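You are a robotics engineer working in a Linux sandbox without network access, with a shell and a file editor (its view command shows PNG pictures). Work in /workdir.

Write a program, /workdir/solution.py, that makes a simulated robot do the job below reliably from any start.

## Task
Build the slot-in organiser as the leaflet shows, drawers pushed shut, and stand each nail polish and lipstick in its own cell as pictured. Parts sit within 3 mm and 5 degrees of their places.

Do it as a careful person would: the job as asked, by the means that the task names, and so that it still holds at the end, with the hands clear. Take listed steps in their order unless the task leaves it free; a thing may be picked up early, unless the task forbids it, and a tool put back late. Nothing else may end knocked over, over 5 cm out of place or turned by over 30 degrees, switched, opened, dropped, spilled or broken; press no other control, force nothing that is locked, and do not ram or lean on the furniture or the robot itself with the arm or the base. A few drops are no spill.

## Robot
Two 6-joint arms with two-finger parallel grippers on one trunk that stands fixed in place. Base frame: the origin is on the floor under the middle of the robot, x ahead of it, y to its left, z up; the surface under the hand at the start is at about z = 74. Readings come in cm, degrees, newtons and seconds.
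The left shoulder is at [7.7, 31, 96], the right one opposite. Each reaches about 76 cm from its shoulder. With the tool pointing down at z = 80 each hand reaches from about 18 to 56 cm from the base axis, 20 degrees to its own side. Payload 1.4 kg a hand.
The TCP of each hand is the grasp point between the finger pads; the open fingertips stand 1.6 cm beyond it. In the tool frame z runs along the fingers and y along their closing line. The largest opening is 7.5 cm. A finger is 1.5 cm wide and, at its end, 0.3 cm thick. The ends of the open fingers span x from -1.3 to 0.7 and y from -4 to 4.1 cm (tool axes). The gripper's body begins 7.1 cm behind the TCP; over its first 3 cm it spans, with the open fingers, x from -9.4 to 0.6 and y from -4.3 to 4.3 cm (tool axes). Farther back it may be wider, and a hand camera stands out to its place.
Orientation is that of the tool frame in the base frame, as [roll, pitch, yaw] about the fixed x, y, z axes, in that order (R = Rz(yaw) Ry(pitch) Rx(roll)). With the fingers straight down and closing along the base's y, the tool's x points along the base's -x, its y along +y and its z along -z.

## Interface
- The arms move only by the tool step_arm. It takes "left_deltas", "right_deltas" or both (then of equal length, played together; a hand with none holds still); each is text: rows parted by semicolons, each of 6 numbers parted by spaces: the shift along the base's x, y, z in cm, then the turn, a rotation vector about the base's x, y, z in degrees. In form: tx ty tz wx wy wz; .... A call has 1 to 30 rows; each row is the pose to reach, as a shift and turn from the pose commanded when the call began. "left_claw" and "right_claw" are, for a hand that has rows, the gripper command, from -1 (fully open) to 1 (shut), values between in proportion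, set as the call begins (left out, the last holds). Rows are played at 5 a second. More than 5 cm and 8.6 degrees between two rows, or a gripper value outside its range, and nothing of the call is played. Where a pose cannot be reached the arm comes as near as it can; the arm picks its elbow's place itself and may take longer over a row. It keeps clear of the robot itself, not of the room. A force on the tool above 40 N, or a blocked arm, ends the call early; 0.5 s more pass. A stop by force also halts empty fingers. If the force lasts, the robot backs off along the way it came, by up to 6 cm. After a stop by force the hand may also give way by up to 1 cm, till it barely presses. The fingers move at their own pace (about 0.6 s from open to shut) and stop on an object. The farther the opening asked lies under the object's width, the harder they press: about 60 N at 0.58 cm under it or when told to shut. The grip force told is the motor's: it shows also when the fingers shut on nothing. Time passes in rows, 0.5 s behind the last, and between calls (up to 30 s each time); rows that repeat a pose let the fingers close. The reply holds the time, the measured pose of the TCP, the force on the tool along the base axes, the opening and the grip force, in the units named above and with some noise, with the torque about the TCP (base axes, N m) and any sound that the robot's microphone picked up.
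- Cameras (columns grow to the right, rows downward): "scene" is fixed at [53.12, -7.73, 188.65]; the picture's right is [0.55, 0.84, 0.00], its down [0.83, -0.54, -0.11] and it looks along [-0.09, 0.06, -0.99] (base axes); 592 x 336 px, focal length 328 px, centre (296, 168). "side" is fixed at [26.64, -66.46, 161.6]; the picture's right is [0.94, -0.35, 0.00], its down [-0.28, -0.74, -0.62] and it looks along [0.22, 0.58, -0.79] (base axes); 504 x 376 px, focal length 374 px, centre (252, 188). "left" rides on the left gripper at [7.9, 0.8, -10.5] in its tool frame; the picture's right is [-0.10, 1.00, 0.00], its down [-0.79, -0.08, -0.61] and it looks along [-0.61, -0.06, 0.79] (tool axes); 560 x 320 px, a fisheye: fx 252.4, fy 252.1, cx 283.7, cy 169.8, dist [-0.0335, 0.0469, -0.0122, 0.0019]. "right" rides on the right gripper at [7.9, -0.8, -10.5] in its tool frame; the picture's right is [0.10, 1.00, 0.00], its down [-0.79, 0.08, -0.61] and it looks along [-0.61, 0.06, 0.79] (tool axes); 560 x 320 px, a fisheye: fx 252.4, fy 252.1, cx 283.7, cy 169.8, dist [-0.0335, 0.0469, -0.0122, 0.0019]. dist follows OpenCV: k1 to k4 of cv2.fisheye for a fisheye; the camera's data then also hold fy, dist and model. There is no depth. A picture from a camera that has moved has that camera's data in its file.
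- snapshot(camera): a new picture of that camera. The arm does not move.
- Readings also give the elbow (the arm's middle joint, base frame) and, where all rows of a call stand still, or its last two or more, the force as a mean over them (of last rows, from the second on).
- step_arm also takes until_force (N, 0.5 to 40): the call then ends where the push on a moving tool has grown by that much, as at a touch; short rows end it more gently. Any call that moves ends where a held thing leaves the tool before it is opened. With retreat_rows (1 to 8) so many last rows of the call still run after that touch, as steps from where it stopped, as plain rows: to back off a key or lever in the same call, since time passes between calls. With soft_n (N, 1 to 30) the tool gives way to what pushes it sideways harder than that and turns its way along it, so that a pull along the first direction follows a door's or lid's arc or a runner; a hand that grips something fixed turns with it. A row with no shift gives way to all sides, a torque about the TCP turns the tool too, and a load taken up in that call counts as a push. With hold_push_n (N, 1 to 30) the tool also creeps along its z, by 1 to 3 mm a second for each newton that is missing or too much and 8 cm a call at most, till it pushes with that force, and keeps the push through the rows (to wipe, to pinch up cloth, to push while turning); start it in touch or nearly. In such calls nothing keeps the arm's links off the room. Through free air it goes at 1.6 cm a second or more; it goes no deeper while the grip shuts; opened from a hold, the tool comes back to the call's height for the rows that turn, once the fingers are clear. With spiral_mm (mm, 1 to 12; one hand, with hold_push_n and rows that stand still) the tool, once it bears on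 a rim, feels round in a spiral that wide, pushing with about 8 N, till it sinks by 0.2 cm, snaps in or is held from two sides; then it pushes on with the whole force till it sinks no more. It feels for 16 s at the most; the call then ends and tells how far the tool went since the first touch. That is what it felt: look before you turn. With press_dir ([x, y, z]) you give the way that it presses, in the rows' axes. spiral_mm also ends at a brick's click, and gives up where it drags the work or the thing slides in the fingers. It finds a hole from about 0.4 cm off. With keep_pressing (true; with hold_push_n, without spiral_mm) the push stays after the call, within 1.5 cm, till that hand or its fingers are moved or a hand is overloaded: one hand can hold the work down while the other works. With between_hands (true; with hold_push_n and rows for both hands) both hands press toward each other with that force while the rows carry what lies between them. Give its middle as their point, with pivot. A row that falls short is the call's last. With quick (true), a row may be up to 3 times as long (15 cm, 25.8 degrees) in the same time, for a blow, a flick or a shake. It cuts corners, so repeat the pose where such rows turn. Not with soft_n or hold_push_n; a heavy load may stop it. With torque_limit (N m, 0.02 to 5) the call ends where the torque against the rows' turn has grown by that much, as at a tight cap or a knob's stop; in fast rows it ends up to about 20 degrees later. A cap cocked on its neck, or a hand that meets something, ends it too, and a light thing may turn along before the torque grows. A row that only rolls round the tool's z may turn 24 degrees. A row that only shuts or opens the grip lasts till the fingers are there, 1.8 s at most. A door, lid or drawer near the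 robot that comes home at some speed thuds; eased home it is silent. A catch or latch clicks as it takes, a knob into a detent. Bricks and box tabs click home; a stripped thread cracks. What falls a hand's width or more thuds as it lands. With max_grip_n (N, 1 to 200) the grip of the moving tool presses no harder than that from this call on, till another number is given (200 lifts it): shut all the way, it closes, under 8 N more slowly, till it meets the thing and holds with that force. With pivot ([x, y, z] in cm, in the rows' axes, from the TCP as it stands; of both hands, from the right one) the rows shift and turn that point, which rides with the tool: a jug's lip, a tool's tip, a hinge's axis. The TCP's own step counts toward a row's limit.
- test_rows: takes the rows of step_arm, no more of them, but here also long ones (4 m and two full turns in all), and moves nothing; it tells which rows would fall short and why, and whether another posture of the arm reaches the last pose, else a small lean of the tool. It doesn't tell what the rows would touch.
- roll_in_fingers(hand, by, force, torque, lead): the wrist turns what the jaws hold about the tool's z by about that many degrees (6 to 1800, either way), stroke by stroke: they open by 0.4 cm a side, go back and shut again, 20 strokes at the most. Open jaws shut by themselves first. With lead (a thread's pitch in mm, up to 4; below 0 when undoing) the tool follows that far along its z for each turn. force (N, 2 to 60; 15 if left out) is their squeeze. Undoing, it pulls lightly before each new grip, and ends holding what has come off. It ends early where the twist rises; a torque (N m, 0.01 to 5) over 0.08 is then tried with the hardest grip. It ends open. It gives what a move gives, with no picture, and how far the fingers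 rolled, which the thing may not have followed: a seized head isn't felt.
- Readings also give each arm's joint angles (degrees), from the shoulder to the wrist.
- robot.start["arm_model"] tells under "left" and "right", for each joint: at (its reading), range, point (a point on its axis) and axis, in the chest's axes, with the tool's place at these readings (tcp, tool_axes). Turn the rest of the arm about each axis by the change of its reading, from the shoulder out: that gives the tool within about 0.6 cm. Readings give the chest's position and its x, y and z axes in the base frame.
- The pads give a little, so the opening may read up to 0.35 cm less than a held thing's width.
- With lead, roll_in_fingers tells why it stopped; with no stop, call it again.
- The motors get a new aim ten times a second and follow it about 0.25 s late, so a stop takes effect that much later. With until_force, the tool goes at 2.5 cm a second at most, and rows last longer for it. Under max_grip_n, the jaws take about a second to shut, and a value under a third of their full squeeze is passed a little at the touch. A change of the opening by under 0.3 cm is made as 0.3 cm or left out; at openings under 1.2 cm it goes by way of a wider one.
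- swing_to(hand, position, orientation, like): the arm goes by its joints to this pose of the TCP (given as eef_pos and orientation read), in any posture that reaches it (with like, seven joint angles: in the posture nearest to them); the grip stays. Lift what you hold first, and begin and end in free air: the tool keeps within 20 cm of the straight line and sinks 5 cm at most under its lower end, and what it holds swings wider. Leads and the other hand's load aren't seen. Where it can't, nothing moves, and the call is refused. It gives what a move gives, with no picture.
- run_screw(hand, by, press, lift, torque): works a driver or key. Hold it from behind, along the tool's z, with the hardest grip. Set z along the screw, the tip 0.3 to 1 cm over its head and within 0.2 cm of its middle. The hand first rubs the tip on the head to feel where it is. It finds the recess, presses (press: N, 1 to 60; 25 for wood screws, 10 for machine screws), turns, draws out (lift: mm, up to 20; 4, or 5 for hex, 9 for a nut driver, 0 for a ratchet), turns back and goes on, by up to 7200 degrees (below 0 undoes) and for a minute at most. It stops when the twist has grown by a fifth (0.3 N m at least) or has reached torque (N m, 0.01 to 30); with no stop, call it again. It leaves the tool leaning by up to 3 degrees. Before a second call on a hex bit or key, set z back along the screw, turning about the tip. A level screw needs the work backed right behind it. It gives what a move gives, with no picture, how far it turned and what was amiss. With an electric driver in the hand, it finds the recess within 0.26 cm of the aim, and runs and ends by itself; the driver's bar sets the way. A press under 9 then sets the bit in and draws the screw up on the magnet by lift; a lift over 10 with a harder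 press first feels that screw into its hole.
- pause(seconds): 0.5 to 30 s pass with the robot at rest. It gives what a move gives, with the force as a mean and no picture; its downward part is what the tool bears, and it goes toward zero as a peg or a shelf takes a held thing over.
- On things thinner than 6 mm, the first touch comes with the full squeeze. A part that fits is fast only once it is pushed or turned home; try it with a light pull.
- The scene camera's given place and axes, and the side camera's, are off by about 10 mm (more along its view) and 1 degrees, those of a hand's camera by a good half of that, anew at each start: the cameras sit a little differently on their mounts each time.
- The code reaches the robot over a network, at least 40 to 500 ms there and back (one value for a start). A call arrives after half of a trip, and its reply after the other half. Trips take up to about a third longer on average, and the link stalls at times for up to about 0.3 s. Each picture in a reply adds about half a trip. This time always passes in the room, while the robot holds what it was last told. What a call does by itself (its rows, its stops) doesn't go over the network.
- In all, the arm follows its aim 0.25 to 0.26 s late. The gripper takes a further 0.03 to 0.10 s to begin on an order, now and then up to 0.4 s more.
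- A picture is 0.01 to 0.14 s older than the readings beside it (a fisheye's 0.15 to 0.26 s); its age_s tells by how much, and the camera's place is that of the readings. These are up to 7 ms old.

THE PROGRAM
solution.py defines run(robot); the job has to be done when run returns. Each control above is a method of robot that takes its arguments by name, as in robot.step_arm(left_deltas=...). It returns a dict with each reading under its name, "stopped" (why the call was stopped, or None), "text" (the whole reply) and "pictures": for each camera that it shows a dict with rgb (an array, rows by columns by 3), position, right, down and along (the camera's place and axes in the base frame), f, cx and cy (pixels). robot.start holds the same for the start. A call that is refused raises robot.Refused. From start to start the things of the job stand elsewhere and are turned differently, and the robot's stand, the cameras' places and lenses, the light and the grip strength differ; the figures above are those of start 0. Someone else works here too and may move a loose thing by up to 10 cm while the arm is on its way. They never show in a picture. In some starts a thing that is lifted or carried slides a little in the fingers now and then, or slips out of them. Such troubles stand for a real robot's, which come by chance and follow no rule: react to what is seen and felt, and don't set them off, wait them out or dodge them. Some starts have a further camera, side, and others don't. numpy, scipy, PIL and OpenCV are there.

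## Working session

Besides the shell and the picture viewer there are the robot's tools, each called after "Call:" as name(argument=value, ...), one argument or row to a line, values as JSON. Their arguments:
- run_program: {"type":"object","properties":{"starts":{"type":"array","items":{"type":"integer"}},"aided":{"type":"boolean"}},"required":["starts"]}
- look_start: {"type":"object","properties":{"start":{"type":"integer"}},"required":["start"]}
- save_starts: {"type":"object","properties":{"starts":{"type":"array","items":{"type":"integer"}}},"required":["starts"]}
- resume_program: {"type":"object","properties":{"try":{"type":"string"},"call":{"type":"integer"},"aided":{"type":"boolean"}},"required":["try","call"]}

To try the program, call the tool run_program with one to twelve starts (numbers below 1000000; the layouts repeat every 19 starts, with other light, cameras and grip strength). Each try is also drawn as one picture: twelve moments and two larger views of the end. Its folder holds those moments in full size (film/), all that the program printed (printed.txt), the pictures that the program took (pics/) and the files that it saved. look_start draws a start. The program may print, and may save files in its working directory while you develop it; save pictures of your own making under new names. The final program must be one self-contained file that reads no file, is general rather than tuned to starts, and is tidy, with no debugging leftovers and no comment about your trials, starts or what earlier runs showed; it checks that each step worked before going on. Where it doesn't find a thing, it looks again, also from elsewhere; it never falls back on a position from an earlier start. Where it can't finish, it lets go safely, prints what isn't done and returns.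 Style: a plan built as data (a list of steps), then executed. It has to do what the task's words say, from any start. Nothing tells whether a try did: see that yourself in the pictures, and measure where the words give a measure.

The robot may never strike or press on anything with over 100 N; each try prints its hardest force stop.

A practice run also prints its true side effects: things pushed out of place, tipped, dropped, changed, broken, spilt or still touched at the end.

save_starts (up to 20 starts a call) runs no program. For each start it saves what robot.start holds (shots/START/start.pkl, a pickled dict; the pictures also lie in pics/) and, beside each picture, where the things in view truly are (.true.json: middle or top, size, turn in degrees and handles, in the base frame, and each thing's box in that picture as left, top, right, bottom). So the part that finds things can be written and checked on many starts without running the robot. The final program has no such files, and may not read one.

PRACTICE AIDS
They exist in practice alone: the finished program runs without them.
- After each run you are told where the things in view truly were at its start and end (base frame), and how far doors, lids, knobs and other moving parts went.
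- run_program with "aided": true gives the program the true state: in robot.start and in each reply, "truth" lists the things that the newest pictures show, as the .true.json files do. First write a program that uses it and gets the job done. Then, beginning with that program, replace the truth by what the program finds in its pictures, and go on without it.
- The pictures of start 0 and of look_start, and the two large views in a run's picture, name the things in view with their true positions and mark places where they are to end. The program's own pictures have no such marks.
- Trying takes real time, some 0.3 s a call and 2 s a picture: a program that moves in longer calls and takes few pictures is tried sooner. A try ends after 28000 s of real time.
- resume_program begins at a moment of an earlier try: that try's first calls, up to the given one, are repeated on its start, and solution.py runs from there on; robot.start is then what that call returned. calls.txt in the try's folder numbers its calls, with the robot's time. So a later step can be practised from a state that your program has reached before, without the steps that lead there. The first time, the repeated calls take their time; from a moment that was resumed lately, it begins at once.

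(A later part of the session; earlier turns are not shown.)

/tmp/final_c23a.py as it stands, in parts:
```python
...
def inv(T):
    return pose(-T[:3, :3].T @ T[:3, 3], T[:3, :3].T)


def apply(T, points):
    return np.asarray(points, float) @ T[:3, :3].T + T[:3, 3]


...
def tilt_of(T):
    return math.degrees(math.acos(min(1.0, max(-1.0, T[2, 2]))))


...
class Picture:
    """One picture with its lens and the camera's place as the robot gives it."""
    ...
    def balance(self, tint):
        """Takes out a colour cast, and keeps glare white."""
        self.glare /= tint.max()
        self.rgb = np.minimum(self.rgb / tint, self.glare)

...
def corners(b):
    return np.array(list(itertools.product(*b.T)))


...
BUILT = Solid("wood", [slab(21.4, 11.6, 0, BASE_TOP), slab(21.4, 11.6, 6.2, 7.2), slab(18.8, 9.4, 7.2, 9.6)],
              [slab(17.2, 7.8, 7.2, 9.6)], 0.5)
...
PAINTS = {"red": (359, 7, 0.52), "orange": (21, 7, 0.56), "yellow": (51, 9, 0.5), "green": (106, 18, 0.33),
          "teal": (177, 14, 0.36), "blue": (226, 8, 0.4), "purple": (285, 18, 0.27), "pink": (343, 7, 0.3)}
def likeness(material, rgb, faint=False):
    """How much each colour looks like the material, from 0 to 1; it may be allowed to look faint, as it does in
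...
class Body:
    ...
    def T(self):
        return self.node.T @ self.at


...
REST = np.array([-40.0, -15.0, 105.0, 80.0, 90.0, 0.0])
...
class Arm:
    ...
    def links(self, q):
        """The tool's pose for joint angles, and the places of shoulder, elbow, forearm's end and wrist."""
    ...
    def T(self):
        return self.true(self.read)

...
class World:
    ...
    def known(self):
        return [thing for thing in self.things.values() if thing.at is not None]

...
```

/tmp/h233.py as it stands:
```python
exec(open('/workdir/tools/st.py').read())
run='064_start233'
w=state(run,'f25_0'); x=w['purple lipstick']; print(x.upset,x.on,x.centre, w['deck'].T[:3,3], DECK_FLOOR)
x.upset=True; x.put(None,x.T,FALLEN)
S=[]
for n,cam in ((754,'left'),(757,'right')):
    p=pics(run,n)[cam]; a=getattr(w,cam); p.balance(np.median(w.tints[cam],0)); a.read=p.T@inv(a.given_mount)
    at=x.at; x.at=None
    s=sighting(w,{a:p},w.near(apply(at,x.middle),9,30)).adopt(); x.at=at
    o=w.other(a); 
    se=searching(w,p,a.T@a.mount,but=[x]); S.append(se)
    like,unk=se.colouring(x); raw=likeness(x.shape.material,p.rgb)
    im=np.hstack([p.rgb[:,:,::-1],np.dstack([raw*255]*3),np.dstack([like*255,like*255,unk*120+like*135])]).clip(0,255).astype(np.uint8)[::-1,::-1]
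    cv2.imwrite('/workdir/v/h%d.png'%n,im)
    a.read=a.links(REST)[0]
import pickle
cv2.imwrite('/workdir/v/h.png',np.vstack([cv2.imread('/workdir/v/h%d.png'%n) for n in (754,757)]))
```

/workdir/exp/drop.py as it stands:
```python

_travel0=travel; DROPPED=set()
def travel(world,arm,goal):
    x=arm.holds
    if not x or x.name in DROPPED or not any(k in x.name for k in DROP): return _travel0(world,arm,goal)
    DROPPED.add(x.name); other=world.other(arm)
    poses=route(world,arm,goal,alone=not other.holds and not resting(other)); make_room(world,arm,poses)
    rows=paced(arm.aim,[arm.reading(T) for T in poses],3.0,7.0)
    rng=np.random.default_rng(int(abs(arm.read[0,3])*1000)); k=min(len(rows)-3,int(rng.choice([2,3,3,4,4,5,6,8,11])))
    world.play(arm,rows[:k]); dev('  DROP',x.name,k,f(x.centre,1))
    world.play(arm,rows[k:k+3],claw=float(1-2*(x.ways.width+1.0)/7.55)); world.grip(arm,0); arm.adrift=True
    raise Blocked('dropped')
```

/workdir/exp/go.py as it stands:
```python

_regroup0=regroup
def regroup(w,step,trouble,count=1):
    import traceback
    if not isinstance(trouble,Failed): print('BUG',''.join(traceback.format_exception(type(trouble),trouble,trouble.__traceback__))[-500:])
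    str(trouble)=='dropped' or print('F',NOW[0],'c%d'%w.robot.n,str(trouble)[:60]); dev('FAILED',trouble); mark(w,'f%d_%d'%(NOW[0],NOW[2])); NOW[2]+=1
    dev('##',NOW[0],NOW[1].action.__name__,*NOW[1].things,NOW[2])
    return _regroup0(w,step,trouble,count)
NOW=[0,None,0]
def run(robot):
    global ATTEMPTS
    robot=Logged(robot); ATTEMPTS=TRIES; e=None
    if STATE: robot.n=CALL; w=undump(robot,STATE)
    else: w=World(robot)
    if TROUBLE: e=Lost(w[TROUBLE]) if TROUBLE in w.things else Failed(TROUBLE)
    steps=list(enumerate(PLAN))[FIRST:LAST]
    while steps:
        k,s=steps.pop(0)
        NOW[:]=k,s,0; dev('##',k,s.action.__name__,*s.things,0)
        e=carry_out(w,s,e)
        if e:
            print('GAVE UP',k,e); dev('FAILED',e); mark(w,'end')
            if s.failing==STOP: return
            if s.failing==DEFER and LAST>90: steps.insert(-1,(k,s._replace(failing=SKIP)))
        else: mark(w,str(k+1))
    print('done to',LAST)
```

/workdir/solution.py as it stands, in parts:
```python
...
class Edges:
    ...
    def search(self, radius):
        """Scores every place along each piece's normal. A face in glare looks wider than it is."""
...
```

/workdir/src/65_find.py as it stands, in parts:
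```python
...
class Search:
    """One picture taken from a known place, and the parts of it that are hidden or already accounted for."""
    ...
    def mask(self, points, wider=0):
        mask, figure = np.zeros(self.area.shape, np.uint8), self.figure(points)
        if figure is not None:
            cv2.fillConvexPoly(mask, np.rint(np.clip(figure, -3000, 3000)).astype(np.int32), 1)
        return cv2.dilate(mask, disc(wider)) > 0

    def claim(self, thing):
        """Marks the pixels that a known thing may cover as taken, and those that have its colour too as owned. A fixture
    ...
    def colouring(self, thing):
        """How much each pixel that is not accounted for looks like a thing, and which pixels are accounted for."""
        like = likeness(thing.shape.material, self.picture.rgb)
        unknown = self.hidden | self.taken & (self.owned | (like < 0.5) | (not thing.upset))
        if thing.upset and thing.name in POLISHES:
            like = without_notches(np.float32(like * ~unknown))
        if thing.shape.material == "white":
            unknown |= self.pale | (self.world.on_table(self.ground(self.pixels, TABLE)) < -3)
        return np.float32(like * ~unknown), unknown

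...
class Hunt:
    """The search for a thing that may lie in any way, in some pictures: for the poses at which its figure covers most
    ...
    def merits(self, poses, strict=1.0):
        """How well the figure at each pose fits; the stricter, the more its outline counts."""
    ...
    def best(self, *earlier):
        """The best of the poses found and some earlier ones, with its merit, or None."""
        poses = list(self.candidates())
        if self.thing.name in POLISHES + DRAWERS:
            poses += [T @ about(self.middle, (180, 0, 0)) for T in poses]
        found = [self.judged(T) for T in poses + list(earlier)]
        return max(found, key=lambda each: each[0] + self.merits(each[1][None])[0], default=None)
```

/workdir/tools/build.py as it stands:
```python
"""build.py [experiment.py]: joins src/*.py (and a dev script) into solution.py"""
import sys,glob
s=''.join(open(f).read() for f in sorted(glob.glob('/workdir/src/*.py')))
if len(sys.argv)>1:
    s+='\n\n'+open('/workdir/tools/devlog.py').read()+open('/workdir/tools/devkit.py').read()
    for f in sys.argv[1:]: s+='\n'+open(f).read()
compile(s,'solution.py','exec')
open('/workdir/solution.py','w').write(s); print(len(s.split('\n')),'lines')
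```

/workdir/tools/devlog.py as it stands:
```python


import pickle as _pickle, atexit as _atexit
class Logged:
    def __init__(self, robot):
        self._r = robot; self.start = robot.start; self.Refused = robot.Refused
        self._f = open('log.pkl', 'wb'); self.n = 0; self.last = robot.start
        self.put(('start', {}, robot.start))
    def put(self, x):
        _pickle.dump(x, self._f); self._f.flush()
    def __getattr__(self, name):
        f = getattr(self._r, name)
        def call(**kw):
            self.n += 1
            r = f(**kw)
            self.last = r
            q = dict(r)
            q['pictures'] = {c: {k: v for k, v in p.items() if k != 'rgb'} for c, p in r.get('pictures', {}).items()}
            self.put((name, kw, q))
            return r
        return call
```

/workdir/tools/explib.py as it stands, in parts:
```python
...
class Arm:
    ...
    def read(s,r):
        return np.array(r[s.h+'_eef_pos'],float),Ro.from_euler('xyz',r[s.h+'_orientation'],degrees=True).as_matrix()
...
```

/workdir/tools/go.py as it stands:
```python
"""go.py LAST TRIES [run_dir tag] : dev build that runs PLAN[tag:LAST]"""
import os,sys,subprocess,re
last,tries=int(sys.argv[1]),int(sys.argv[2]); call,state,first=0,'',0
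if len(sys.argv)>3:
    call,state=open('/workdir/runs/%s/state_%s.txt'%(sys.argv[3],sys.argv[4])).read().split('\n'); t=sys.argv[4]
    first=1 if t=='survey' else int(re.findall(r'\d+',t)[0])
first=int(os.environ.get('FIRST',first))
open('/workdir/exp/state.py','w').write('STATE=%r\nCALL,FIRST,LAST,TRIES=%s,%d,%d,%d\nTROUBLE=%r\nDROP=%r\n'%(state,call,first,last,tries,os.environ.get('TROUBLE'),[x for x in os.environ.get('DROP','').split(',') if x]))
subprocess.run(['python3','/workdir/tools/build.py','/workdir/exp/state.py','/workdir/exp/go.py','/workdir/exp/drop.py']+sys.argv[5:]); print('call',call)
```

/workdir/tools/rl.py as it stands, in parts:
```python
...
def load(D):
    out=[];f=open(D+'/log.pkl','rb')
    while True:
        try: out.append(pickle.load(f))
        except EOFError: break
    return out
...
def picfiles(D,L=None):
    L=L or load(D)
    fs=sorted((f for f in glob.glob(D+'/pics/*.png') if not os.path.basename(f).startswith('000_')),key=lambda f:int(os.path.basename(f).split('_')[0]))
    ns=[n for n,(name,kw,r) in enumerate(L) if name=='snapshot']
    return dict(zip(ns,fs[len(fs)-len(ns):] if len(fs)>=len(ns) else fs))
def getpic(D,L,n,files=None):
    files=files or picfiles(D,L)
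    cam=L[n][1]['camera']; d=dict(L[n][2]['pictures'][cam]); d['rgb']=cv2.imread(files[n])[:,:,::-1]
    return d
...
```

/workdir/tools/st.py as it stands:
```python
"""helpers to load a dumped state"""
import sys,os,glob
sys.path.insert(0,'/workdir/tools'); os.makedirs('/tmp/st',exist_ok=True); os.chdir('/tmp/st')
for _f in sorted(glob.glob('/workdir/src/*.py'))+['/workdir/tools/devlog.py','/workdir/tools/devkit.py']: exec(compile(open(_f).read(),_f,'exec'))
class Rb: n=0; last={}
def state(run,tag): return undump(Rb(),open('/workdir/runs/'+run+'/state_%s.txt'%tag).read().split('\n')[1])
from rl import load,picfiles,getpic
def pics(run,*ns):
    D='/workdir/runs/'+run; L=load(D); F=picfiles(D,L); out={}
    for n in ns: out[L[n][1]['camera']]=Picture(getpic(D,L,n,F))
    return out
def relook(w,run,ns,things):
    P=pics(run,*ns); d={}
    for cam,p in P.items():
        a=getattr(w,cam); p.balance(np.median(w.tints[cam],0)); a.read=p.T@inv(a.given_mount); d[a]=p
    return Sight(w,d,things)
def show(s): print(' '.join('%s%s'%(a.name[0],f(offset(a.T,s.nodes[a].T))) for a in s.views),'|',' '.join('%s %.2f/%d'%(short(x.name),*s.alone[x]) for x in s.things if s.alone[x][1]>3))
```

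```bash
cd /workdir; sed -i "s/w=state(run,'f25_0')/w=state('063_start233','f24_2')/" /tmp/h233.py; python3 /tmp/h233.py
```

```text
True None [37.89 -2.28 84.89] [40.04  0.51 80.17] 1.0Traceback (most recent call last):
  File "/tmp/h233.py", line 7, in <module>
    p=pics(run,n)[cam]; a=getattr(w,cam); p.balance(np.median(w.tints[cam],0)); a.read=p.T@inv(a.given_mount)
      ~~~~^^^^^^^
  File "<string>", line 10, in pics
  File "/workdir/tools/rl.py", line 32, in getpic
    cam=L[n][1]['camera']; d=dict(L[n][2]['pictures'][cam]); d['rgb']=cv2.imread(files[n])[:,:,::-1]
        ~^^^
IndexError: list index out of range
```

```bash
cd /workdir; cat tools/rl.py
```

```text
import pickle,cv2,json,numpy as np
def load(D):
    out=[];f=open(D+'/log.pkl','rb')
    while True:
        try: out.append(pickle.load(f))
        except EOFError: break
    return out
def picdata(D,n,cam):
    d=json.load(open(f'{D}/pics/{n:03d}_{cam}.json')); d['rgb']=cv2.imread(f'{D}/pics/{n:03d}_{cam}.png')[:,:,::-1]
    return d
def plot(series,out,W=1500,h=170):
    ims=[]
    cols=[(200,0,0),(0,0,220),(0,150,0),(0,140,200),(150,0,150)]
    for name,ys in series:
        im=np.full((h,W,3),255,np.uint8); lo=min(np.nanmin(y) for y in ys); hi=max(np.nanmax(y) for y in ys)+1e-9
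        if lo<0<hi: cv2.line(im,(0,int(h-8-(0-lo)/(hi-lo)*(h-16))),(W,int(h-8-(0-lo)/(hi-lo)*(h-16))),(200,200,200))
        for y,c in zip(ys,cols):
            pts=np.c_[np.linspace(60,W-10,len(y)),h-8-(np.array(y)-lo)/(hi-lo)*(h-16)].astype(np.int32)
            cv2.polylines(im,[pts],False,c,1,cv2.LINE_AA)
            for p in pts: cv2.circle(im,tuple(int(x) for x in p),2,c,-1)
        cv2.putText(im,'%.2f'%hi,(2,14),0,.45,(0,0,0));cv2.putText(im,'%.2f'%lo,(2,h-4),0,.45,(0,0,0));cv2.putText(im,name,(2,h//2),0,.5,(0,0,0)); im[-1]=0
        ims.append(im)
    cv2.imwrite(out,np.vstack(ims))
import glob,os
def picfiles(D,L=None):
    L=L or load(D)
    fs=sorted((f for f in glob.glob(D+'/pics/*.png') if not os.path.basename(f).startswith('000_')),key=lambda f:int(os.path.basename(f).split('_')[0]))
    ns=[n for n,(name,kw,r) in enumerate(L) if name=='snapshot']
    return dict(zip(ns,fs[len(fs)-len(ns):] if len(fs)>=len(ns) else fs))
def getpic(D,L,n,files=None):
    files=files or picfiles(D,L)
    cam=L[n][1]['camera']; d=dict(L[n][2]['pictures'][cam]); d['rgb']=cv2.imread(files[n])[:,:,::-1]
    return d
def reading(L,n):
    while 'time_s' not in L[n][2]: n-=1
    return L[n][2]
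```

```bash
cd /workdir; sed -i "s/p=pics(run,n)\[cam\]/p=pics(run,n-752)[cam]/" /tmp/h233.py; python3 /tmp/h233.py
```

```text
True None [37.89 -2.28 84.89] [40.04  0.51 80.17] 1.0
```

View /workdir/v/h.png

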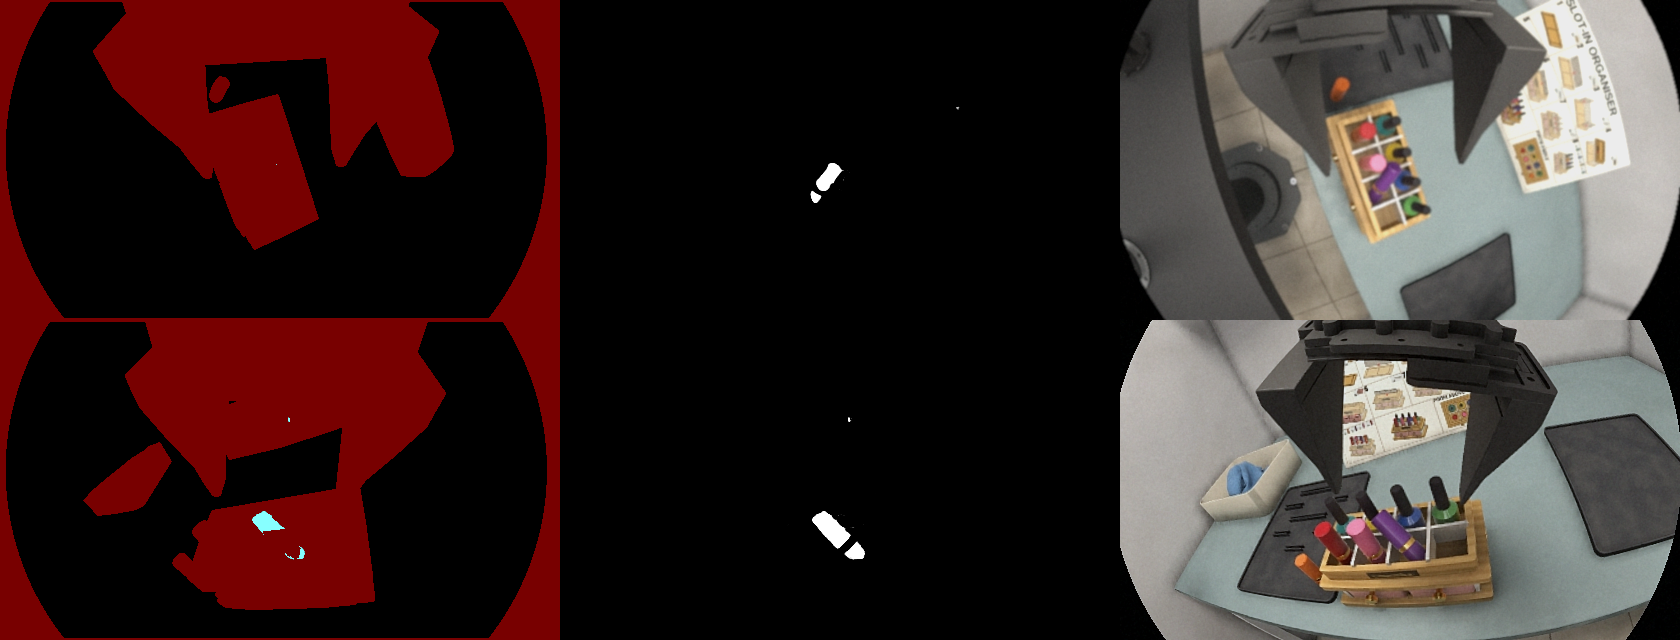

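```bash
cd /workdir; cat > /tmp/h2.py <<'E'
exec(open('/workdir/tools/st.py').read())
run='064_start233'
w=state('063_start233','f24_2'); x=w['purple lipstick']
for n,cam in ((754,'left'),(757,'right')):
    p=pics(run,n-752)[cam]; a=getattr(w,cam); p.balance(np.median(w.tints[cam],0)); a.read=p.T@inv(a.given_mount)
    raw=likeness(x.shape.material,p.rgb)>0.5
    for t in w.known():
        if t is x: continue
        s=Search(w,p,a.T@a.mount); s.claim(t)
        if (s.owned&raw).sum()>5: print(n,t.name,(s.owned&raw).sum(),'of',raw.sum())
    a.read=a.links(REST)[0]
# false paint pixels on wood / drawers: pictures of the built organiser before any bottle is in
import glob
for r in ['063_start233','063_start221','063_start224','063_start227','063_start238','063_start239','063_start225']:
    try: w=state(r,'17')
    except Exception as e: print(r,e); continue
    c=int(open('/workdir/runs/%s/state_17.txt'%r).readline()); D='/workdir/runs/'+r; L=load(D); F=picfiles(D,L)
    for n in [n for n in F if n<=c][-3:]:
        cam=L[n][1]['camera']; p=Picture(getpic(D,L,n,F)); a=getattr(w,cam); p.balance(np.median(w.tints[cam],0)); keep=a.read; a.read=p.T@inv(a.given_mount)
        s=Search(w,p,a.T@a.mount); m=s.mask(apply(w['base'].T,corners(BUILT.hull)))&~s.hidden; a.read=keep
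        print(r,n,m.sum(),{k:(int(((likeness(k,p.rgb)>0.5)&m).sum()),int(((likeness(k,p.rgb)>0.95)&m).sum())) for k in ('red','orange','yellow','pink','purple')})
E
python3 /tmp/h2.py
```

```text
754 second drawer 478 of 484
754 back panel 7 of 484
754 long divider 11 of 484
757 first drawer 402 of 959
757 second drawer 163 of 959
757 back panel 11 of 959
757 long divider 10 of 959
757 middle divider 6 of 959
063_start233 409 12497 {'red': (0, 0), 'orange': (181, 10), 'yellow': (177, 4), 'pink': (0, 0), 'purple': (0, 0)}
063_start233 413 49704 {'red': (0, 0), 'orange': (673, 32), 'yellow': (198, 1), 'pink': (0, 0), 'purple': (0, 0)}
063_start233 414 12463 {'red': (0, 0), 'orange': (191, 18), 'yellow': (211, 4), 'pink': (0, 0), 'purple': (0, 0)}
063_start221 398 13249 {'red': (0, 0), 'orange': (132, 92), 'yellow': (29, 0), 'pink': (0, 0), 'purple': (0, 0)}
063_start221 402 45639 {'red': (0, 0), 'orange': (897, 4), 'yellow': (75, 0), 'pink': (0, 0), 'purple': (0, 0)}
063_start221 403 13249 {'red': (0, 0), 'orange': (138, 93), 'yellow': (23, 0), 'pink': (0, 0), 'purple': (0, 0)}
063_start224 456 13781 {'red': (0, 0), 'orange': (104, 20), 'yellow': (57, 16), 'pink': (0, 0), 'purple': (0, 0)}
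063_start224 460 38270 {'red': (0, 0), 'orange': (889, 298), 'yellow': (220, 12), 'pink': (0, 0), 'purple': (0, 0)}
063_start224 461 13781 {'red': (0, 0), 'orange': (141, 31), 'yellow': (56, 15), 'pink': (0, 0), 'purple': (0, 0)}
063_start227 451 13686 {'red': (0, 0), 'orange': (12, 0), 'yellow': (4, 0), 'pink': (0, 0), 'purple': (0, 0)}
063_start227 455 41393 {'red': (0, 0), 'orange': (1570, 383), 'yellow': (368, 155), 'pink': (0, 0), 'purple': (0, 0)}
063_start227 456 13679 {'red': (0, 0), 'orange': (18, 0), 'yellow': (8, 0), 'pink': (0, 0), 'purple': (0, 0)}
063_start238 394 12103 {'red': (0, 0), 'orange': (128, 2), 'yellow': (35, 0), 'pink': (0, 0), 'purple': (0, 0)}
063_start238 398 45504 {'red': (0, 0), 'orange': (728, 34), 'yellow': (8, 0), 'pink': (0, 0), 'purple': (0, 0)}
063_start238 399 12089 {'red': (0, 0), 'orange': (152, 7), 'yellow': (24, 0), 'pink': (0, 0), 'purple': (0, 0)}
063_start239 475 10358 {'red': (0, 0), 'orange': (125, 19), 'yellow': (126, 17), 'pink': (3, 1), 'purple': (29, 13)}
063_start239 479 42245 {'red': (2, 0), 'orange': (604, 274), 'yellow': (307, 99), 'pink': (10, 6), 'purple': (78, 73)}
063_start239 480 10353 {'red': (0, 0), 'orange': (148, 18), 'yellow': (116, 15), 'pink': (0, 0), 'purple': (30, 17)}
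063_start225 441 13357 {'red': (0, 0), 'orange': (21, 0), 'yellow': (22, 0), 'pink': (0, 0), 'purple': (0, 0)}
063_start225 445 41998 {'red': (0, 0), 'orange': (835, 439), 'yellow': (248, 19), 'pink': (0, 0), 'purple': (0, 0)}
063_start225 446 13352 {'red': (0, 0), 'orange': (15, 0), 'yellow': (116, 0), 'pink': (0, 0), 'purple': (0, 0)}
```

```bash
cd /workdir; cat > /tmp/e1.py <<'E'
exec(open('/workdir/tools/ed.py').read())
E
cat tools/ed.py; python3 - <<'E'
p='/workdir/src/65_find.py'; s=open(p).read()
old='''        unknown = self.hidden | self.taken & (self.owned | (like < 0.5) | (not thing.upset))
'''
new='''        owned = self.owned & (like < 0.95) if thing.shape.material in PAINTS else self.owned
        unknown = self.hidden | self.taken & (owned | (like < 0.5) | (not thing.upset))
'''
assert old in s; open(p,'w').write(s.replace(old,new))
E
cat >> /tmp/h233.py <<'E'
_log=sys.stdout
for views in (S[:1],S[1:],S):
    h=Hunt(x,views,x.centre,25); m,T=h.best(x.T); print('BEST',m,apply(T,x.middle),tilt_of(T),h.merits(T[None]))
E
python3 /tmp/h233.py
```

```text
def _p(f): return '/workdir/'+(f if '/' in f else 'src/%s.py'%f)
def sub(f,a,b):
    f=_p(f); s=open(f).read(); assert s.count(a)==1,(f,s.count(a),a); open(f,'w').write(s.replace(a,b))
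def between(f,a,b,new):
    """replaces from the start of a up to the start of b (b=None: end)"""
    f=_p(f); s=open(f).read(); assert s.count(a)==1,(f,s.count(a),a); i=s.index(a); j=len(s) if b is None else s.index(b,i+1)
    open(f,'w').write(s[:i]+new+s[j:])
True None [37.89 -2.28 84.89] [40.04  0.51 80.17] 1.0
     judged 0.65 c [39.4 -1.2 82.5] tilt 88
     judged 0.73 c [38.8 -1.2 83.7] tilt 98
     judged 0.96 c [39.3 -0.8 83.7] tilt 115
     judged 1.34 c [39.2 -0.4 84.9] tilt 70
     judged 0.21 c [37.7 -1.9 84.8] tilt 0
BEST 1.3366674933337168 [39.15 -0.42 84.89] 69.6371980024401 [0.63]
     judged -0.18 c [46.2 4.2 77.8] tilt 136
     judged 1.65 c [39.0 -0.6 84.1] tilt 58
     judged 0.14 c [40.4 0.2 83.1] tilt 79
     judged 1.77 c [38.8 -0.7 84.7] tilt 39
     judged 0.42 c [37.3 -1.7 84.7] tilt 2
BEST 1.7673105247666698 [38.81 -0.73 84.66] 38.61472657950042 [0.65]
     judged 1.68 c [38.6 -0.9 84.5] tilt 59
     judged 0.99 c [39.6 -0.2 84.0] tilt 102
     judged 1.74 c [38.5 -0.9 84.9] tilt 43
     judged 1.57 c [38.5 -0.9 85.0] tilt 80
     judged 0.48 c [37.6 -1.5 84.6] tilt 3
BEST 1.7377335866762271 [38.51 -0.92 84.88] 42.80321035378233 [0.59]
```

```bash
cd /workdir; FIRST=25 TROUBLE="purple lipstick" python3 tools/go.py 26 9 063_start233 f24_2
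```

```text
3635 lines
call 752
```

Call:
resume_program(
  try="063_start233",
  call=752,
)

```text
start 233: the program ran to its end; ended at 1668 s after 125 calls; force stops 0; side effects: none; picture: runs/065_start233/film.png
truly, at the start (base frame, cm): organiser base middle [52.6, -8.7, 75.0], turned 80.0 degrees; back panel middle [63.7, 26.5, 77.5], turned -90.0 degrees; side panel middle [59.3, 32.8, 77.5], turned -90.0 degrees; side panel middle [59.3, 20.2, 77.5], turned -90.0 degrees; small drawer middle [49.2, -33.0, 76.7], turned -93.0 degrees; small drawer middle [49.2, -44.5, 76.7], turned 8.0 degrees; top deck middle [61.6, -39.7, 76.2], turned -93.0 degrees; long divider middle [54.9, 26.5, 76.0], turned -90.0 degrees; short divider middle [50.7, 32.5, 76.0], turned -90.0 degrees; short divider middle [50.7, 20.5, 76.0], turned -90.0 degrees; short divider middle [46.5, 26.5, 76.0], turned -90.0 degrees; teal nail polish middle [35.5, -29.2, 78.0], turned 152.0 degrees; yellow nail polish middle [40.7, -29.8, 78.5], turned -93.0 degrees; blue nail polish middle [40.0, -48.8, 78.5], turned -153.0 degrees; green nail polish middle [40.4, -35.6, 78.5], turned -93.0 degrees; red lipstick middle [37.9, 31.9, 78.2], turned -134.0 degrees
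truly, at the end (base frame, cm): organiser base middle [40.3, 0.4, 75.0], turned -90.0 degrees; side panel middle [40.3, 9.3, 77.8], turned 0.0 degrees; side panel middle [40.4, -8.4, 77.8], turned 0.0 degrees; small drawer middle [38.7, -3.9, 77.8], turned -90.0 degrees; small drawer middle [38.7, 4.9, 77.8], turned -90.0 degrees; top deck middle [40.2, 0.4, 81.9], turned -90.0 degrees; long divider middle [40.2, 0.4, 82.7], turned -90.0 degrees; short divider middle [40.1, 4.8, 82.7], turned -179.0 degrees; short divider middle [40.2, -4.0, 82.7], turned 0.0 degrees; short divider middle [40.2, 0.4, 82.7], turned 0.0 degrees; teal nail polish middle [42.1, 7.1, 85.2], turned -130.0 degrees; yellow nail polish middle [42.1, 2.7, 85.2], turned 57.0 degrees; blue nail polish middle [42.4, -1.4, 85.2], turned -38.0 degrees; green nail polish middle [42.3, -5.9, 85.2], turned 117.0 degrees; red lipstick middle [38.1, 7.0, 84.9], turned 166.0 degrees; pink lipstick middle [38.0, 2.6, 84.9], turned -74.0 degrees
F 25 c752 the purple lipstick is not where it was
F 25 c762 the purple lipstick is not where it was
F 25 c771 the purple lipstick lies out of reach
F 25 c843 the purple lipstick does not sit in its place
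done to 26
```

```bash
cd /workdir; grep -v "judged\|facing" runs/065_start233/dev.txt | cut -c1-170 | grep -v "^    c" | head -120
```

```text
## 25 fit_in purple lipstick 0
FAILED the purple lipstick is not where it was
== f25_0 call 752 cpu 2
## 25 fit_in purple lipstick 1
  L754 0.2s l[-0.99 -0.15 -0.09 -0.2 0.7 -0.4] | blupol 0.61/23 grepol 0.88/21 pinlip 0.83/17 yelpol 0.87/22 rigdiv 0.81/12 londiv 0.69/21 dec 0.95/133 middiv 0.57/13 red
  L757 0.2s r[0.22 -0.00 -0.01 0.7 -0.3 0.4] | blupol 0.89/38 grepol 0.93/39 pinlip 0.83/37 yelpol 0.69/32 rigdiv 0.98/28 londiv 0.71/29 dec 0.91/227 middiv 0.54/24 redli
  EXAMINED True purlip c[38.6 -0.9 84.9] yaw 83 tilt 40
  SEIZE right ways 1 cost 17.1 [0.3 0.0 5.6] tool tilt 81
  L759 0.1s r[0.24 -0.21 0.90 1.2 -2.3 1.1] | purlip 0.85/37 dec 0.97/33 londiv 0.63/12 blupol 0.85/43 pinlip 0.91/41 rigdiv 0.72/6
  L762 0.2s r[0.03 -0.02 -0.12 1.1 0.4 -0.3] | purlip 0.76/7 dec 0.86/170 londiv 0.23/4 pinlip 0.99/19 bas 0.89/4
FAILED the purple lipstick is not where it was
== f25_1 call 762 cpu 6
## 25 fit_in purple lipstick 2
  L765 0.2s r[0.53 -0.12 0.51 0.6 -0.2 -0.7] | yelpol 0.70/29 blupol 0.78/27 pinlip 0.76/25 londiv 0.75/47 middiv 0.61/22 dec 0.96/112 teapol 0.81/26 lefdiv 1.00/9 redlip
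  L768 0.2s l[0.36 -0.07 -0.49 -0.7 0.4 -0.7] | yelpol 0.89/34 blupol 0.64/26 pinlip 0.71/37 londiv 0.82/26 middiv 0.82/9 dec 0.89/164 teapol 0.77/34 lefdiv 0.90/16 redli
  L771 0.2s r[-0.11 -0.22 -0.13 0.3 -0.2 0.3] | yelpol 0.63/38 blupol 0.84/42 pinlip 0.79/38 londiv 0.74/57 middiv 0.55/38 dec 0.95/197 teapol 0.86/34 lefdiv 0.97/17 redl
  EXAMINED True purlip c[38.6 -0.9 84.7] yaw 22 tilt 49
  DRAW_OUT
FAILED the purple lipstick lies out of reach
== f25_2 call 771 cpu 12
## 25 fit_in purple lipstick 3
  L772 0.2s r[-0.03 0.02 -0.02 0.1 0.2 0.2] | blupol 0.87/40 grepol 0.79/24 pinlip 0.81/38 yelpol 0.78/31 purlip 0.78/45 teapol 0.85/34
  SEIZE right ways 1 cost 26.2 [0.2 0.0 5.6] tool tilt 82
  L774 0.1s r[0.20 0.02 0.20 1.1 -0.8 0.6] | purlip 0.83/37 dec 0.97/36 middiv 0.18/4 londiv 0.59/13 blupol 0.85/36 pinlip 0.88/43 rigdiv 0.71/7
  L777 0.1s r[-0.08 -0.12 0.03 0.3 0.1 -0.1] | purlip 1.00/8 dec 0.73/173 pinlip 1.00/22
  HAND_OVER
  L782 0.1s r[0.01 0.00 -0.01 -0.0 0.0 0.0] | purlip 0.60/40  grip[0.42 -0.02 -0.03 -0.4 -3.7 -0.0]
  L782w 0.1s r[0.00 0.00 -0.01 -0.1 -0.0 0.1] | purlip 0.60/39  grip[0.42 -0.02 -0.03 -0.4 -3.7 -0.0]
  SEIZE left ways 1 cost 5.7 [0.3 0.0 1.4] tool tilt 83
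  L784 0.2s l[0.03 0.09 0.92 0.5 0.7 0.7] | purlip 0.53/44 dec 0.97/47 oralip 1.00/14 bacpan 0.55/9 bas 0.47/19  grip[0.65 -0.28 0.28 0.8 -1.2 0.0]
  L787 0.1s l[-0.37 0.03 0.22 -0.2 0.4 -0.6] | purlip 0.68/48 dec 0.96/45 oralip 1.00/16 bacpan 0.51/10 bas 0.48/23  grip[0.29 0.08 -0.25 -1.5 -0.2 -0.0]
  L789 0.2s l[-0.01 0.08 0.15 -0.1 0.3 -0.4] | purlip 0.68/46 teapol 0.25/4 dec 1.00/48 oralip 1.00/20 bacpan 0.70/10 bas 0.26/23  grip[0.36 -0.11 -0.51 -0.3 -0.4 0.0]
  L791 0.2s l[-0.06 0.07 0.06 0.0 0.1 -0.2] | purlip 0.71/46 dec 0.97/44 oralip 1.00/24 bacpan 0.70/10 bas 0.37/20  grip[0.16 -0.10 -0.19 0.3 -0.7 0.0]
  HAND_OVER
  L799 0.1s l[0.01 0.00 -0.01 0.0 0.0 -0.0] | purlip 0.62/28  grip[0.13 0.07 0.09 0.8 -0.2 -0.2]
  L799w 0.1s l[0.02 0.01 -0.01 0.1 0.0 0.0] | purlip 0.65/28  grip[0.20 0.04 0.29 0.7 -0.3 -0.1]
  SEIZE right ways 0 cost 2.3 [0.0 0.0 5.2] tool tilt 55
  L802 0.2s r[-0.42 0.27 0.40 1.5 -0.1 -0.5] | purlip 0.98/40 grepol 0.83/29 dec 0.92/108 londiv 0.91/8 blupol 0.76/15 rigsid 0.75/7 rigdiv 0.67/4 bas 0.38/22  grip[0.14 
  L805 0.2s r[0.05 -0.08 0.36 -0.2 -0.1 0.1] | purlip 0.80/78 grepol 0.80/37 dec 0.93/115 londiv 0.94/9 blupol 0.85/19 bacpan 1.00/5 rigsid 0.88/9 rigdiv 0.36/5 bas 0.59/
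  L807 0.2s r[-0.02 0.03 -0.05 -0.3 0.2 -0.0] | purlip 0.87/63 grepol 0.82/32 dec 0.93/122 londiv 0.95/9 blupol 0.79/16 bacpan 1.00/5 rigsid 0.97/9 rigdiv 0.54/5 bas 0.58
  L817 0.4s r[-0.16 0.43 -0.27 1.0 0.1 -1.3] l[-0.17 -0.47 -0.30 -0.6 0.8 -0.5] | purlip 0.78/69 dec 0.87/242 middiv 0.90/32 londiv 0.79/62 blupol 0.82/63 yelpol 0.91/53 
  L820 0.3s r[0.00 -0.05 0.04 -0.1 0.0 -0.1] l[0.01 -0.10 -0.02 -0.2 -0.0 -0.1] | purlip 0.74/65 dec 0.87/258 middiv 0.76/26 londiv 0.75/57 blupol 0.67/60 yelpol 0.87/53 
   stroke spot [0.00 0.18 0.80] want [0.00 0.00 0.60] rot [0.0 0.1 0.1] want [0.0 0.0 0.0]
   stroke spot [-0.02 0.10 0.03] want [0.00 0.00 -0.05] rot [0.0 -0.0 0.2] want [0.0 0.0 0.0]
   stroke spot [0.28 -0.08 -0.36] want [0.00 0.00 0.00] rot [-0.3 -0.5 -0.4] want [0.0 0.0 0.0]
  L826 0.3s r[-0.01 -0.07 -0.00 -0.1 0.2 0.0] l[0.01 0.02 -0.00 -0.0 0.0 -0.0] | purlip 0.59/47 dec 0.89/234 middiv 0.48/17 londiv 0.79/54 blupol 0.58/63 yelpol 0.86/13 b
   stroke spot [-0.00 0.01 0.47] want [0.00 0.00 0.60] rot [-0.2 -0.1 -0.0] want [0.0 0.0 0.0]
   stroke spot [-0.05 0.01 -0.01] want [0.00 0.00 -0.05] rot [0.0 0.1 -0.1] want [0.0 0.0 0.0]
   stroke spot [-0.02 -0.01 -0.06] want [0.00 0.00 0.00] rot [-0.1 0.0 -0.1] want [0.0 0.0 0.0]
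  L832 0.3s r[0.10 -0.06 0.02 0.0 0.0 0.2] l[-0.01 0.02 -0.01 -0.0 -0.0 -0.0] | purlip 0.51/52 dec 0.90/240 middiv 0.48/19 londiv 0.85/57 blupol 0.65/71 yelpol 0.85/16 ba
   misfit 0.56 [0.01 -0.12 -0.03 -0.0 0.5 -0.3]
  L836 0.3s r[-0.09 0.08 0.00 -0.1 -0.1 -0.1] l[0.01 -0.07 0.00 0.1 0.0 0.1] | purlip 0.65/72 dec 0.84/248 middiv 0.85/24 londiv 0.80/60 blupol 0.77/63 yelpol 0.85/38 bas
   misfit 1.41 [0.27 -0.17 0.02 0.0 0.0 -0.3]
  L839 0.2s l[0.09 0.16 -0.24 -0.5 -0.2 -0.2] | purlip 0.66/33 dec 0.86/197 middiv 0.88/25 londiv 0.80/22 blupol 0.91/28 yelpol 0.87/28 bas 0.66/46
   misfit 2.12 [0.45 -0.17 0.02 0.0 0.0 -0.3]
  L843 0.2s r[0.16 -0.16 -0.03 0.3 0.3 0.2] | purlip 0.77/48 dec 0.77/223 londiv 0.96/28 middiv 0.90/11 blupol 0.86/43 yelpol 0.88/28 bas 0.62/52
   misfit 1.58 [0.36 -0.02 0.01 0.0 -0.0 -0.3]
FAILED the purple lipstick does not sit in its place
== f25_3 call 843 cpu 20
## 25 fit_in purple lipstick 4
  L844 0.2s r[-0.00 0.05 0.02 0.2 0.1 -0.0] | purlip 0.78/49 grepol 0.93/47 blupol 0.87/42 pinlip 0.78/42 yelpol 0.86/28 rigdiv 0.92/35
  SEIZE left ways 0 cost 3.6 [0.0 0.0 5.2] tool tilt 6
  L848 0.2s l[0.43 -0.73 -0.11 -0.8 1.1 -1.1] | purlip 0.64/37 dec 0.90/263 middiv 1.00/45 londiv 0.96/84 rigdiv 1.00/35 pinlip 0.74/31 blupol 0.79/41
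  L851 0.2s l[-0.08 0.08 -0.10 0.3 0.1 0.2] | purlip 0.54/56 dec 0.91/199 middiv 0.99/50 londiv 0.95/105 pinlip 0.57/45 blupol 0.81/46 rigdiv 1.00/43
  L858 0.4s l[0.04 -0.09 0.21 -0.1 -0.2 -0.2] r[-0.22 0.14 0.25 -2.1 -0.9 -0.8] | purlip 0.80/64 dec 0.84/309 londiv 0.92/93 middiv 0.96/42 blupol 0.84/49 yelpol 0.92/42 
  L861 0.4s l[0.01 0.03 -0.08 0.0 0.2 0.0] r[0.02 -0.01 0.10 0.1 -0.1 0.0] | purlip 0.54/61 dec 0.89/298 londiv 0.94/100 middiv 0.96/49 blupol 0.83/50 yelpol 0.83/49 bas 
  L864 0.3s l[-0.03 0.01 -0.02 0.0 0.0 0.0] r[0.01 0.03 0.04 0.1 -0.0 0.0] | purlip 0.55/61 dec 0.88/295 londiv 0.93/103 middiv 0.96/50 blupol 0.82/50 yelpol 0.89/50 bas 
  L867 0.3s l[-0.06 0.02 0.00 -0.0 -0.1 0.0] r[-0.01 0.00 0.03 -0.0 0.0 -0.0] | purlip 0.55/61 dec 0.90/293 londiv 0.95/100 middiv 0.97/50 blupol 0.84/50 yelpol 0.89/50 b
   stroke spot [-0.04 0.01 0.85] want [0.00 0.00 0.60] rot [-0.1 -0.0 0.1] want [0.0 0.0 0.0]
   stroke spot [0.03 0.07 0.25] want [0.00 0.00 -0.05] rot [-0.0 -0.1 0.1] want [0.0 0.0 0.0]
   stroke spot [-0.10 -0.15 -0.03] want [0.00 0.00 0.00] rot [-0.4 0.1 0.0] want [0.0 0.0 0.0]
  L873 0.4s l[0.01 0.02 0.00 0.0 -0.0 -0.0] r[0.01 0.00 0.02 0.0 -0.0 0.1] | purlip 0.56/42 dec 0.87/329 londiv 0.94/107 middiv 0.99/56 blupol 0.86/58 yelpol 0.85/57 bas 
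  L873w 0.4s l[0.01 0.04 0.01 0.1 -0.0 -0.1] r[0.03 0.06 0.07 0.1 -0.1 0.1] | purlip 0.50/45 dec 0.87/327 londiv 0.94/106 middiv 0.99/56 blupol 0.86/58 yelpol 0.85/57 bas
   misfit 0.28 [-0.01 -0.11 -0.05 -0.5 0.1 0.0]
  L877 0.3s l[0.06 -0.05 -0.03 0.1 0.1 -0.1] r[-0.02 -0.01 0.00 0.1 -0.1 0.1] | purlip 0.54/71 dec 0.84/276 londiv 0.94/106 middiv 1.00/48 blupol 0.86/52 yelpol 0.97/40 b
  L877w 0.4s l[0.11 -0.08 -0.03 0.1 0.1 -0.2] r[-0.04 0.04 0.08 0.1 -0.1 0.2] | purlip 0.53/71 dec 0.84/274 londiv 0.94/105 middiv 1.00/48 blupol 0.86/52 yelpol 0.95/39 b
   misfit 0.40 [0.02 -0.11 -0.00 -0.0 0.0 0.0]
== 26 call 877 cpu 25
```

View /workdir/runs/065_start233/film.png

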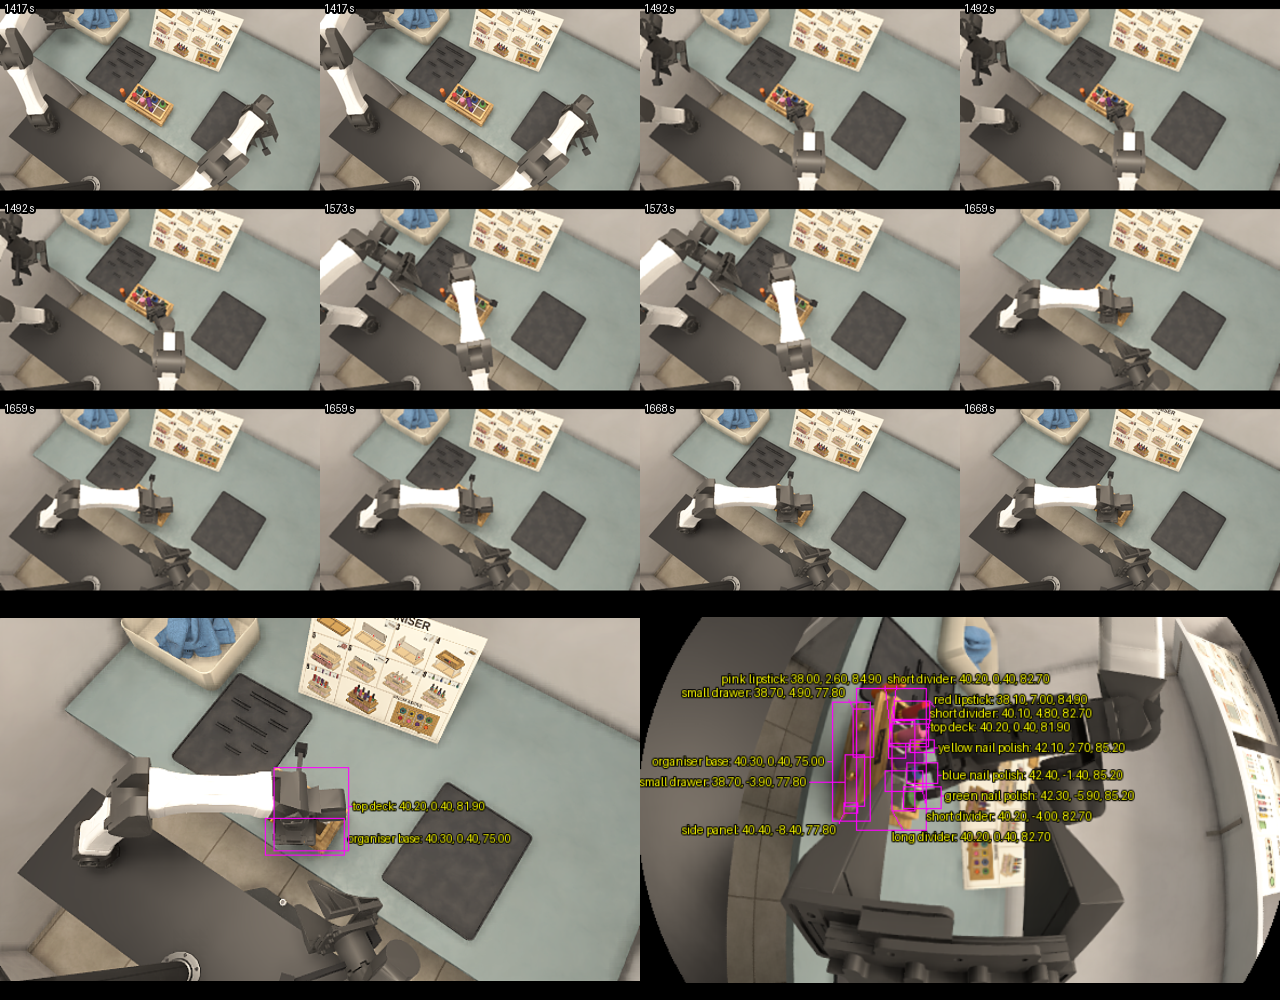

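```bash
cd /workdir; python3 tools/go.py 19 9 063_start222 13
```

```text
3635 lines
call 405
```

Call:
resume_program(
  try="063_start222",
  call=405,
)

```text
start 222: the program ran to its end; ended at 1235 s after 146 calls; force stops 0; side effects: none; picture: runs/066_start222/film.png
truly, at the start (base frame, cm): organiser base middle [49.7, -21.5, 75.0], turned -28.0 degrees; back panel middle [68.7, 16.5, 77.5], turned -90.0 degrees; side panel middle [64.3, 22.8, 77.5], turned -90.0 degrees; side panel middle [64.3, 10.2, 77.5], turned -90.0 degrees; small drawer middle [55.2, -42.5, 76.7], turned -95.0 degrees; small drawer middle [54.1, -54.5, 76.7], turned -95.0 degrees; top deck middle [67.4, -49.6, 76.2], turned -95.0 degrees; long divider middle [59.9, 16.5, 76.0], turned -90.0 degrees; short divider middle [55.7, 22.5, 76.0], turned -90.0 degrees; short divider middle [55.7, 10.5, 76.0], turned -90.0 degrees; short divider middle [51.5, 16.5, 76.0], turned -90.0 degrees; teal nail polish middle [45.9, -50.6, 78.5], turned -95.0 degrees; yellow nail polish middle [47.9, -37.4, 78.5], turned -7.0 degrees; blue nail polish middle [41.6, -39.6, 78.0], turned -33.0 degrees; green nail polish middle [46.4, -44.8, 78.5], turned -95.0 degrees; red lipstick middle [45.3, 19.4, 78.2], turned -90.0 degrees
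truly, at the end (base frame, cm): organiser base middle [46.2, -11.6, 75.0], turned -137.0 degrees; back panel middle [48.6, -14.3, 77.8], turned -137.0 degrees; side panel middle [52.8, -5.6, 77.8], turned -47.0 degrees; side panel middle [39.7, -17.7, 77.8], turned -47.0 degrees; small drawer middle [41.8, -13.4, 77.8], turned -137.0 degrees; small drawer middle [48.4, -7.4, 77.8], turned -137.0 degrees; top deck middle [46.1, -11.6, 81.9], turned -137.0 degrees; long divider middle [46.1, -11.6, 82.7], turned -137.0 degrees; short divider middle [49.4, -8.6, 82.7], turned -47.0 degrees; short divider middle [42.9, -14.6, 82.7], turned 133.0 degrees; short divider middle [46.1, -11.6, 82.7], turned 133.0 degrees; teal nail polish middle [45.9, -50.6, 78.5], turned -95.0 degrees; yellow nail polish middle [44.1, -56.8, 78.5], turned -113.0 degrees; blue nail polish middle [38.8, -42.4, 78.0], turned 160.0 degrees; green nail polish middle [38.5, -48.3, 78.0], turned 84.0 degrees; red lipstick middle [45.6, 18.9, 78.2], turned -89.0 degrees
done to 19
```

```bash
cd /workdir; python3 tools/build.py; awk 'length>130{print FILENAME": "FNR": "length}' solution.py; python3 -m pyflakes solution.py 2>&1 | head; python3 - <<'E'
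import re,ast,collections
s=open('/workdir/solution.py').read(); t=ast.parse(s)
names=[n.name for n in ast.walk(t) if isinstance(n,(ast.FunctionDef,ast.ClassDef))]
for n in t.body:
    if isinstance(n,ast.Assign):
        names+=[x.id for tt in n.targets for x in ast.walk(tt) if isinstance(x,ast.Name)]
c=collections.Counter(re.findall(r'\w+',s))
print([n for n in names if c[n]<2 and not n.startswith('__')])
print([l for l in s.split('\n') if re.search(r'print\(|open\(|imwrite|truth|start \d|trial|debug',l)])
E
head -30 solution.py; cp solution.py /tmp/final_c24a.py; rm -rf /tmp/src_c24; cp -r src /tmp/src_c24
```

```text
3460 lines
python3.13: No module named pyflakes
[]
['            print(f"Also not done: {trouble}.")', '            print(f"Could not {step.words}: {trouble}.")', '    print("Not done: " + "; ".join(step.words for step in undone) + "." if undone else "The organiser is built and filled.")']
import collections
import functools
import itertools
import math

import cv2
import numpy as np
from scipy import ndimage
from scipy.spatial import ConvexHull, cKDTree
from scipy.spatial.distance import cdist
from scipy.spatial.transform import Rotation

# ----------------------------------------------------------------------------------------------
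# Poses: 4 x 4 matrices, in centimetres and degrees
# ----------------------------------------------------------------------------------------------

RAD = math.pi / 180
UP = np.array([0.0, 0.0, 1.0])


def unit(v):
    v = np.asarray(v, float)
    return v / (np.linalg.norm(v, axis=-1, keepdims=True) + 1e-12)


def ramp(value, low, high):
    return np.clip((value - low) / (high - low), 0, 1)


def rot(vector):
```

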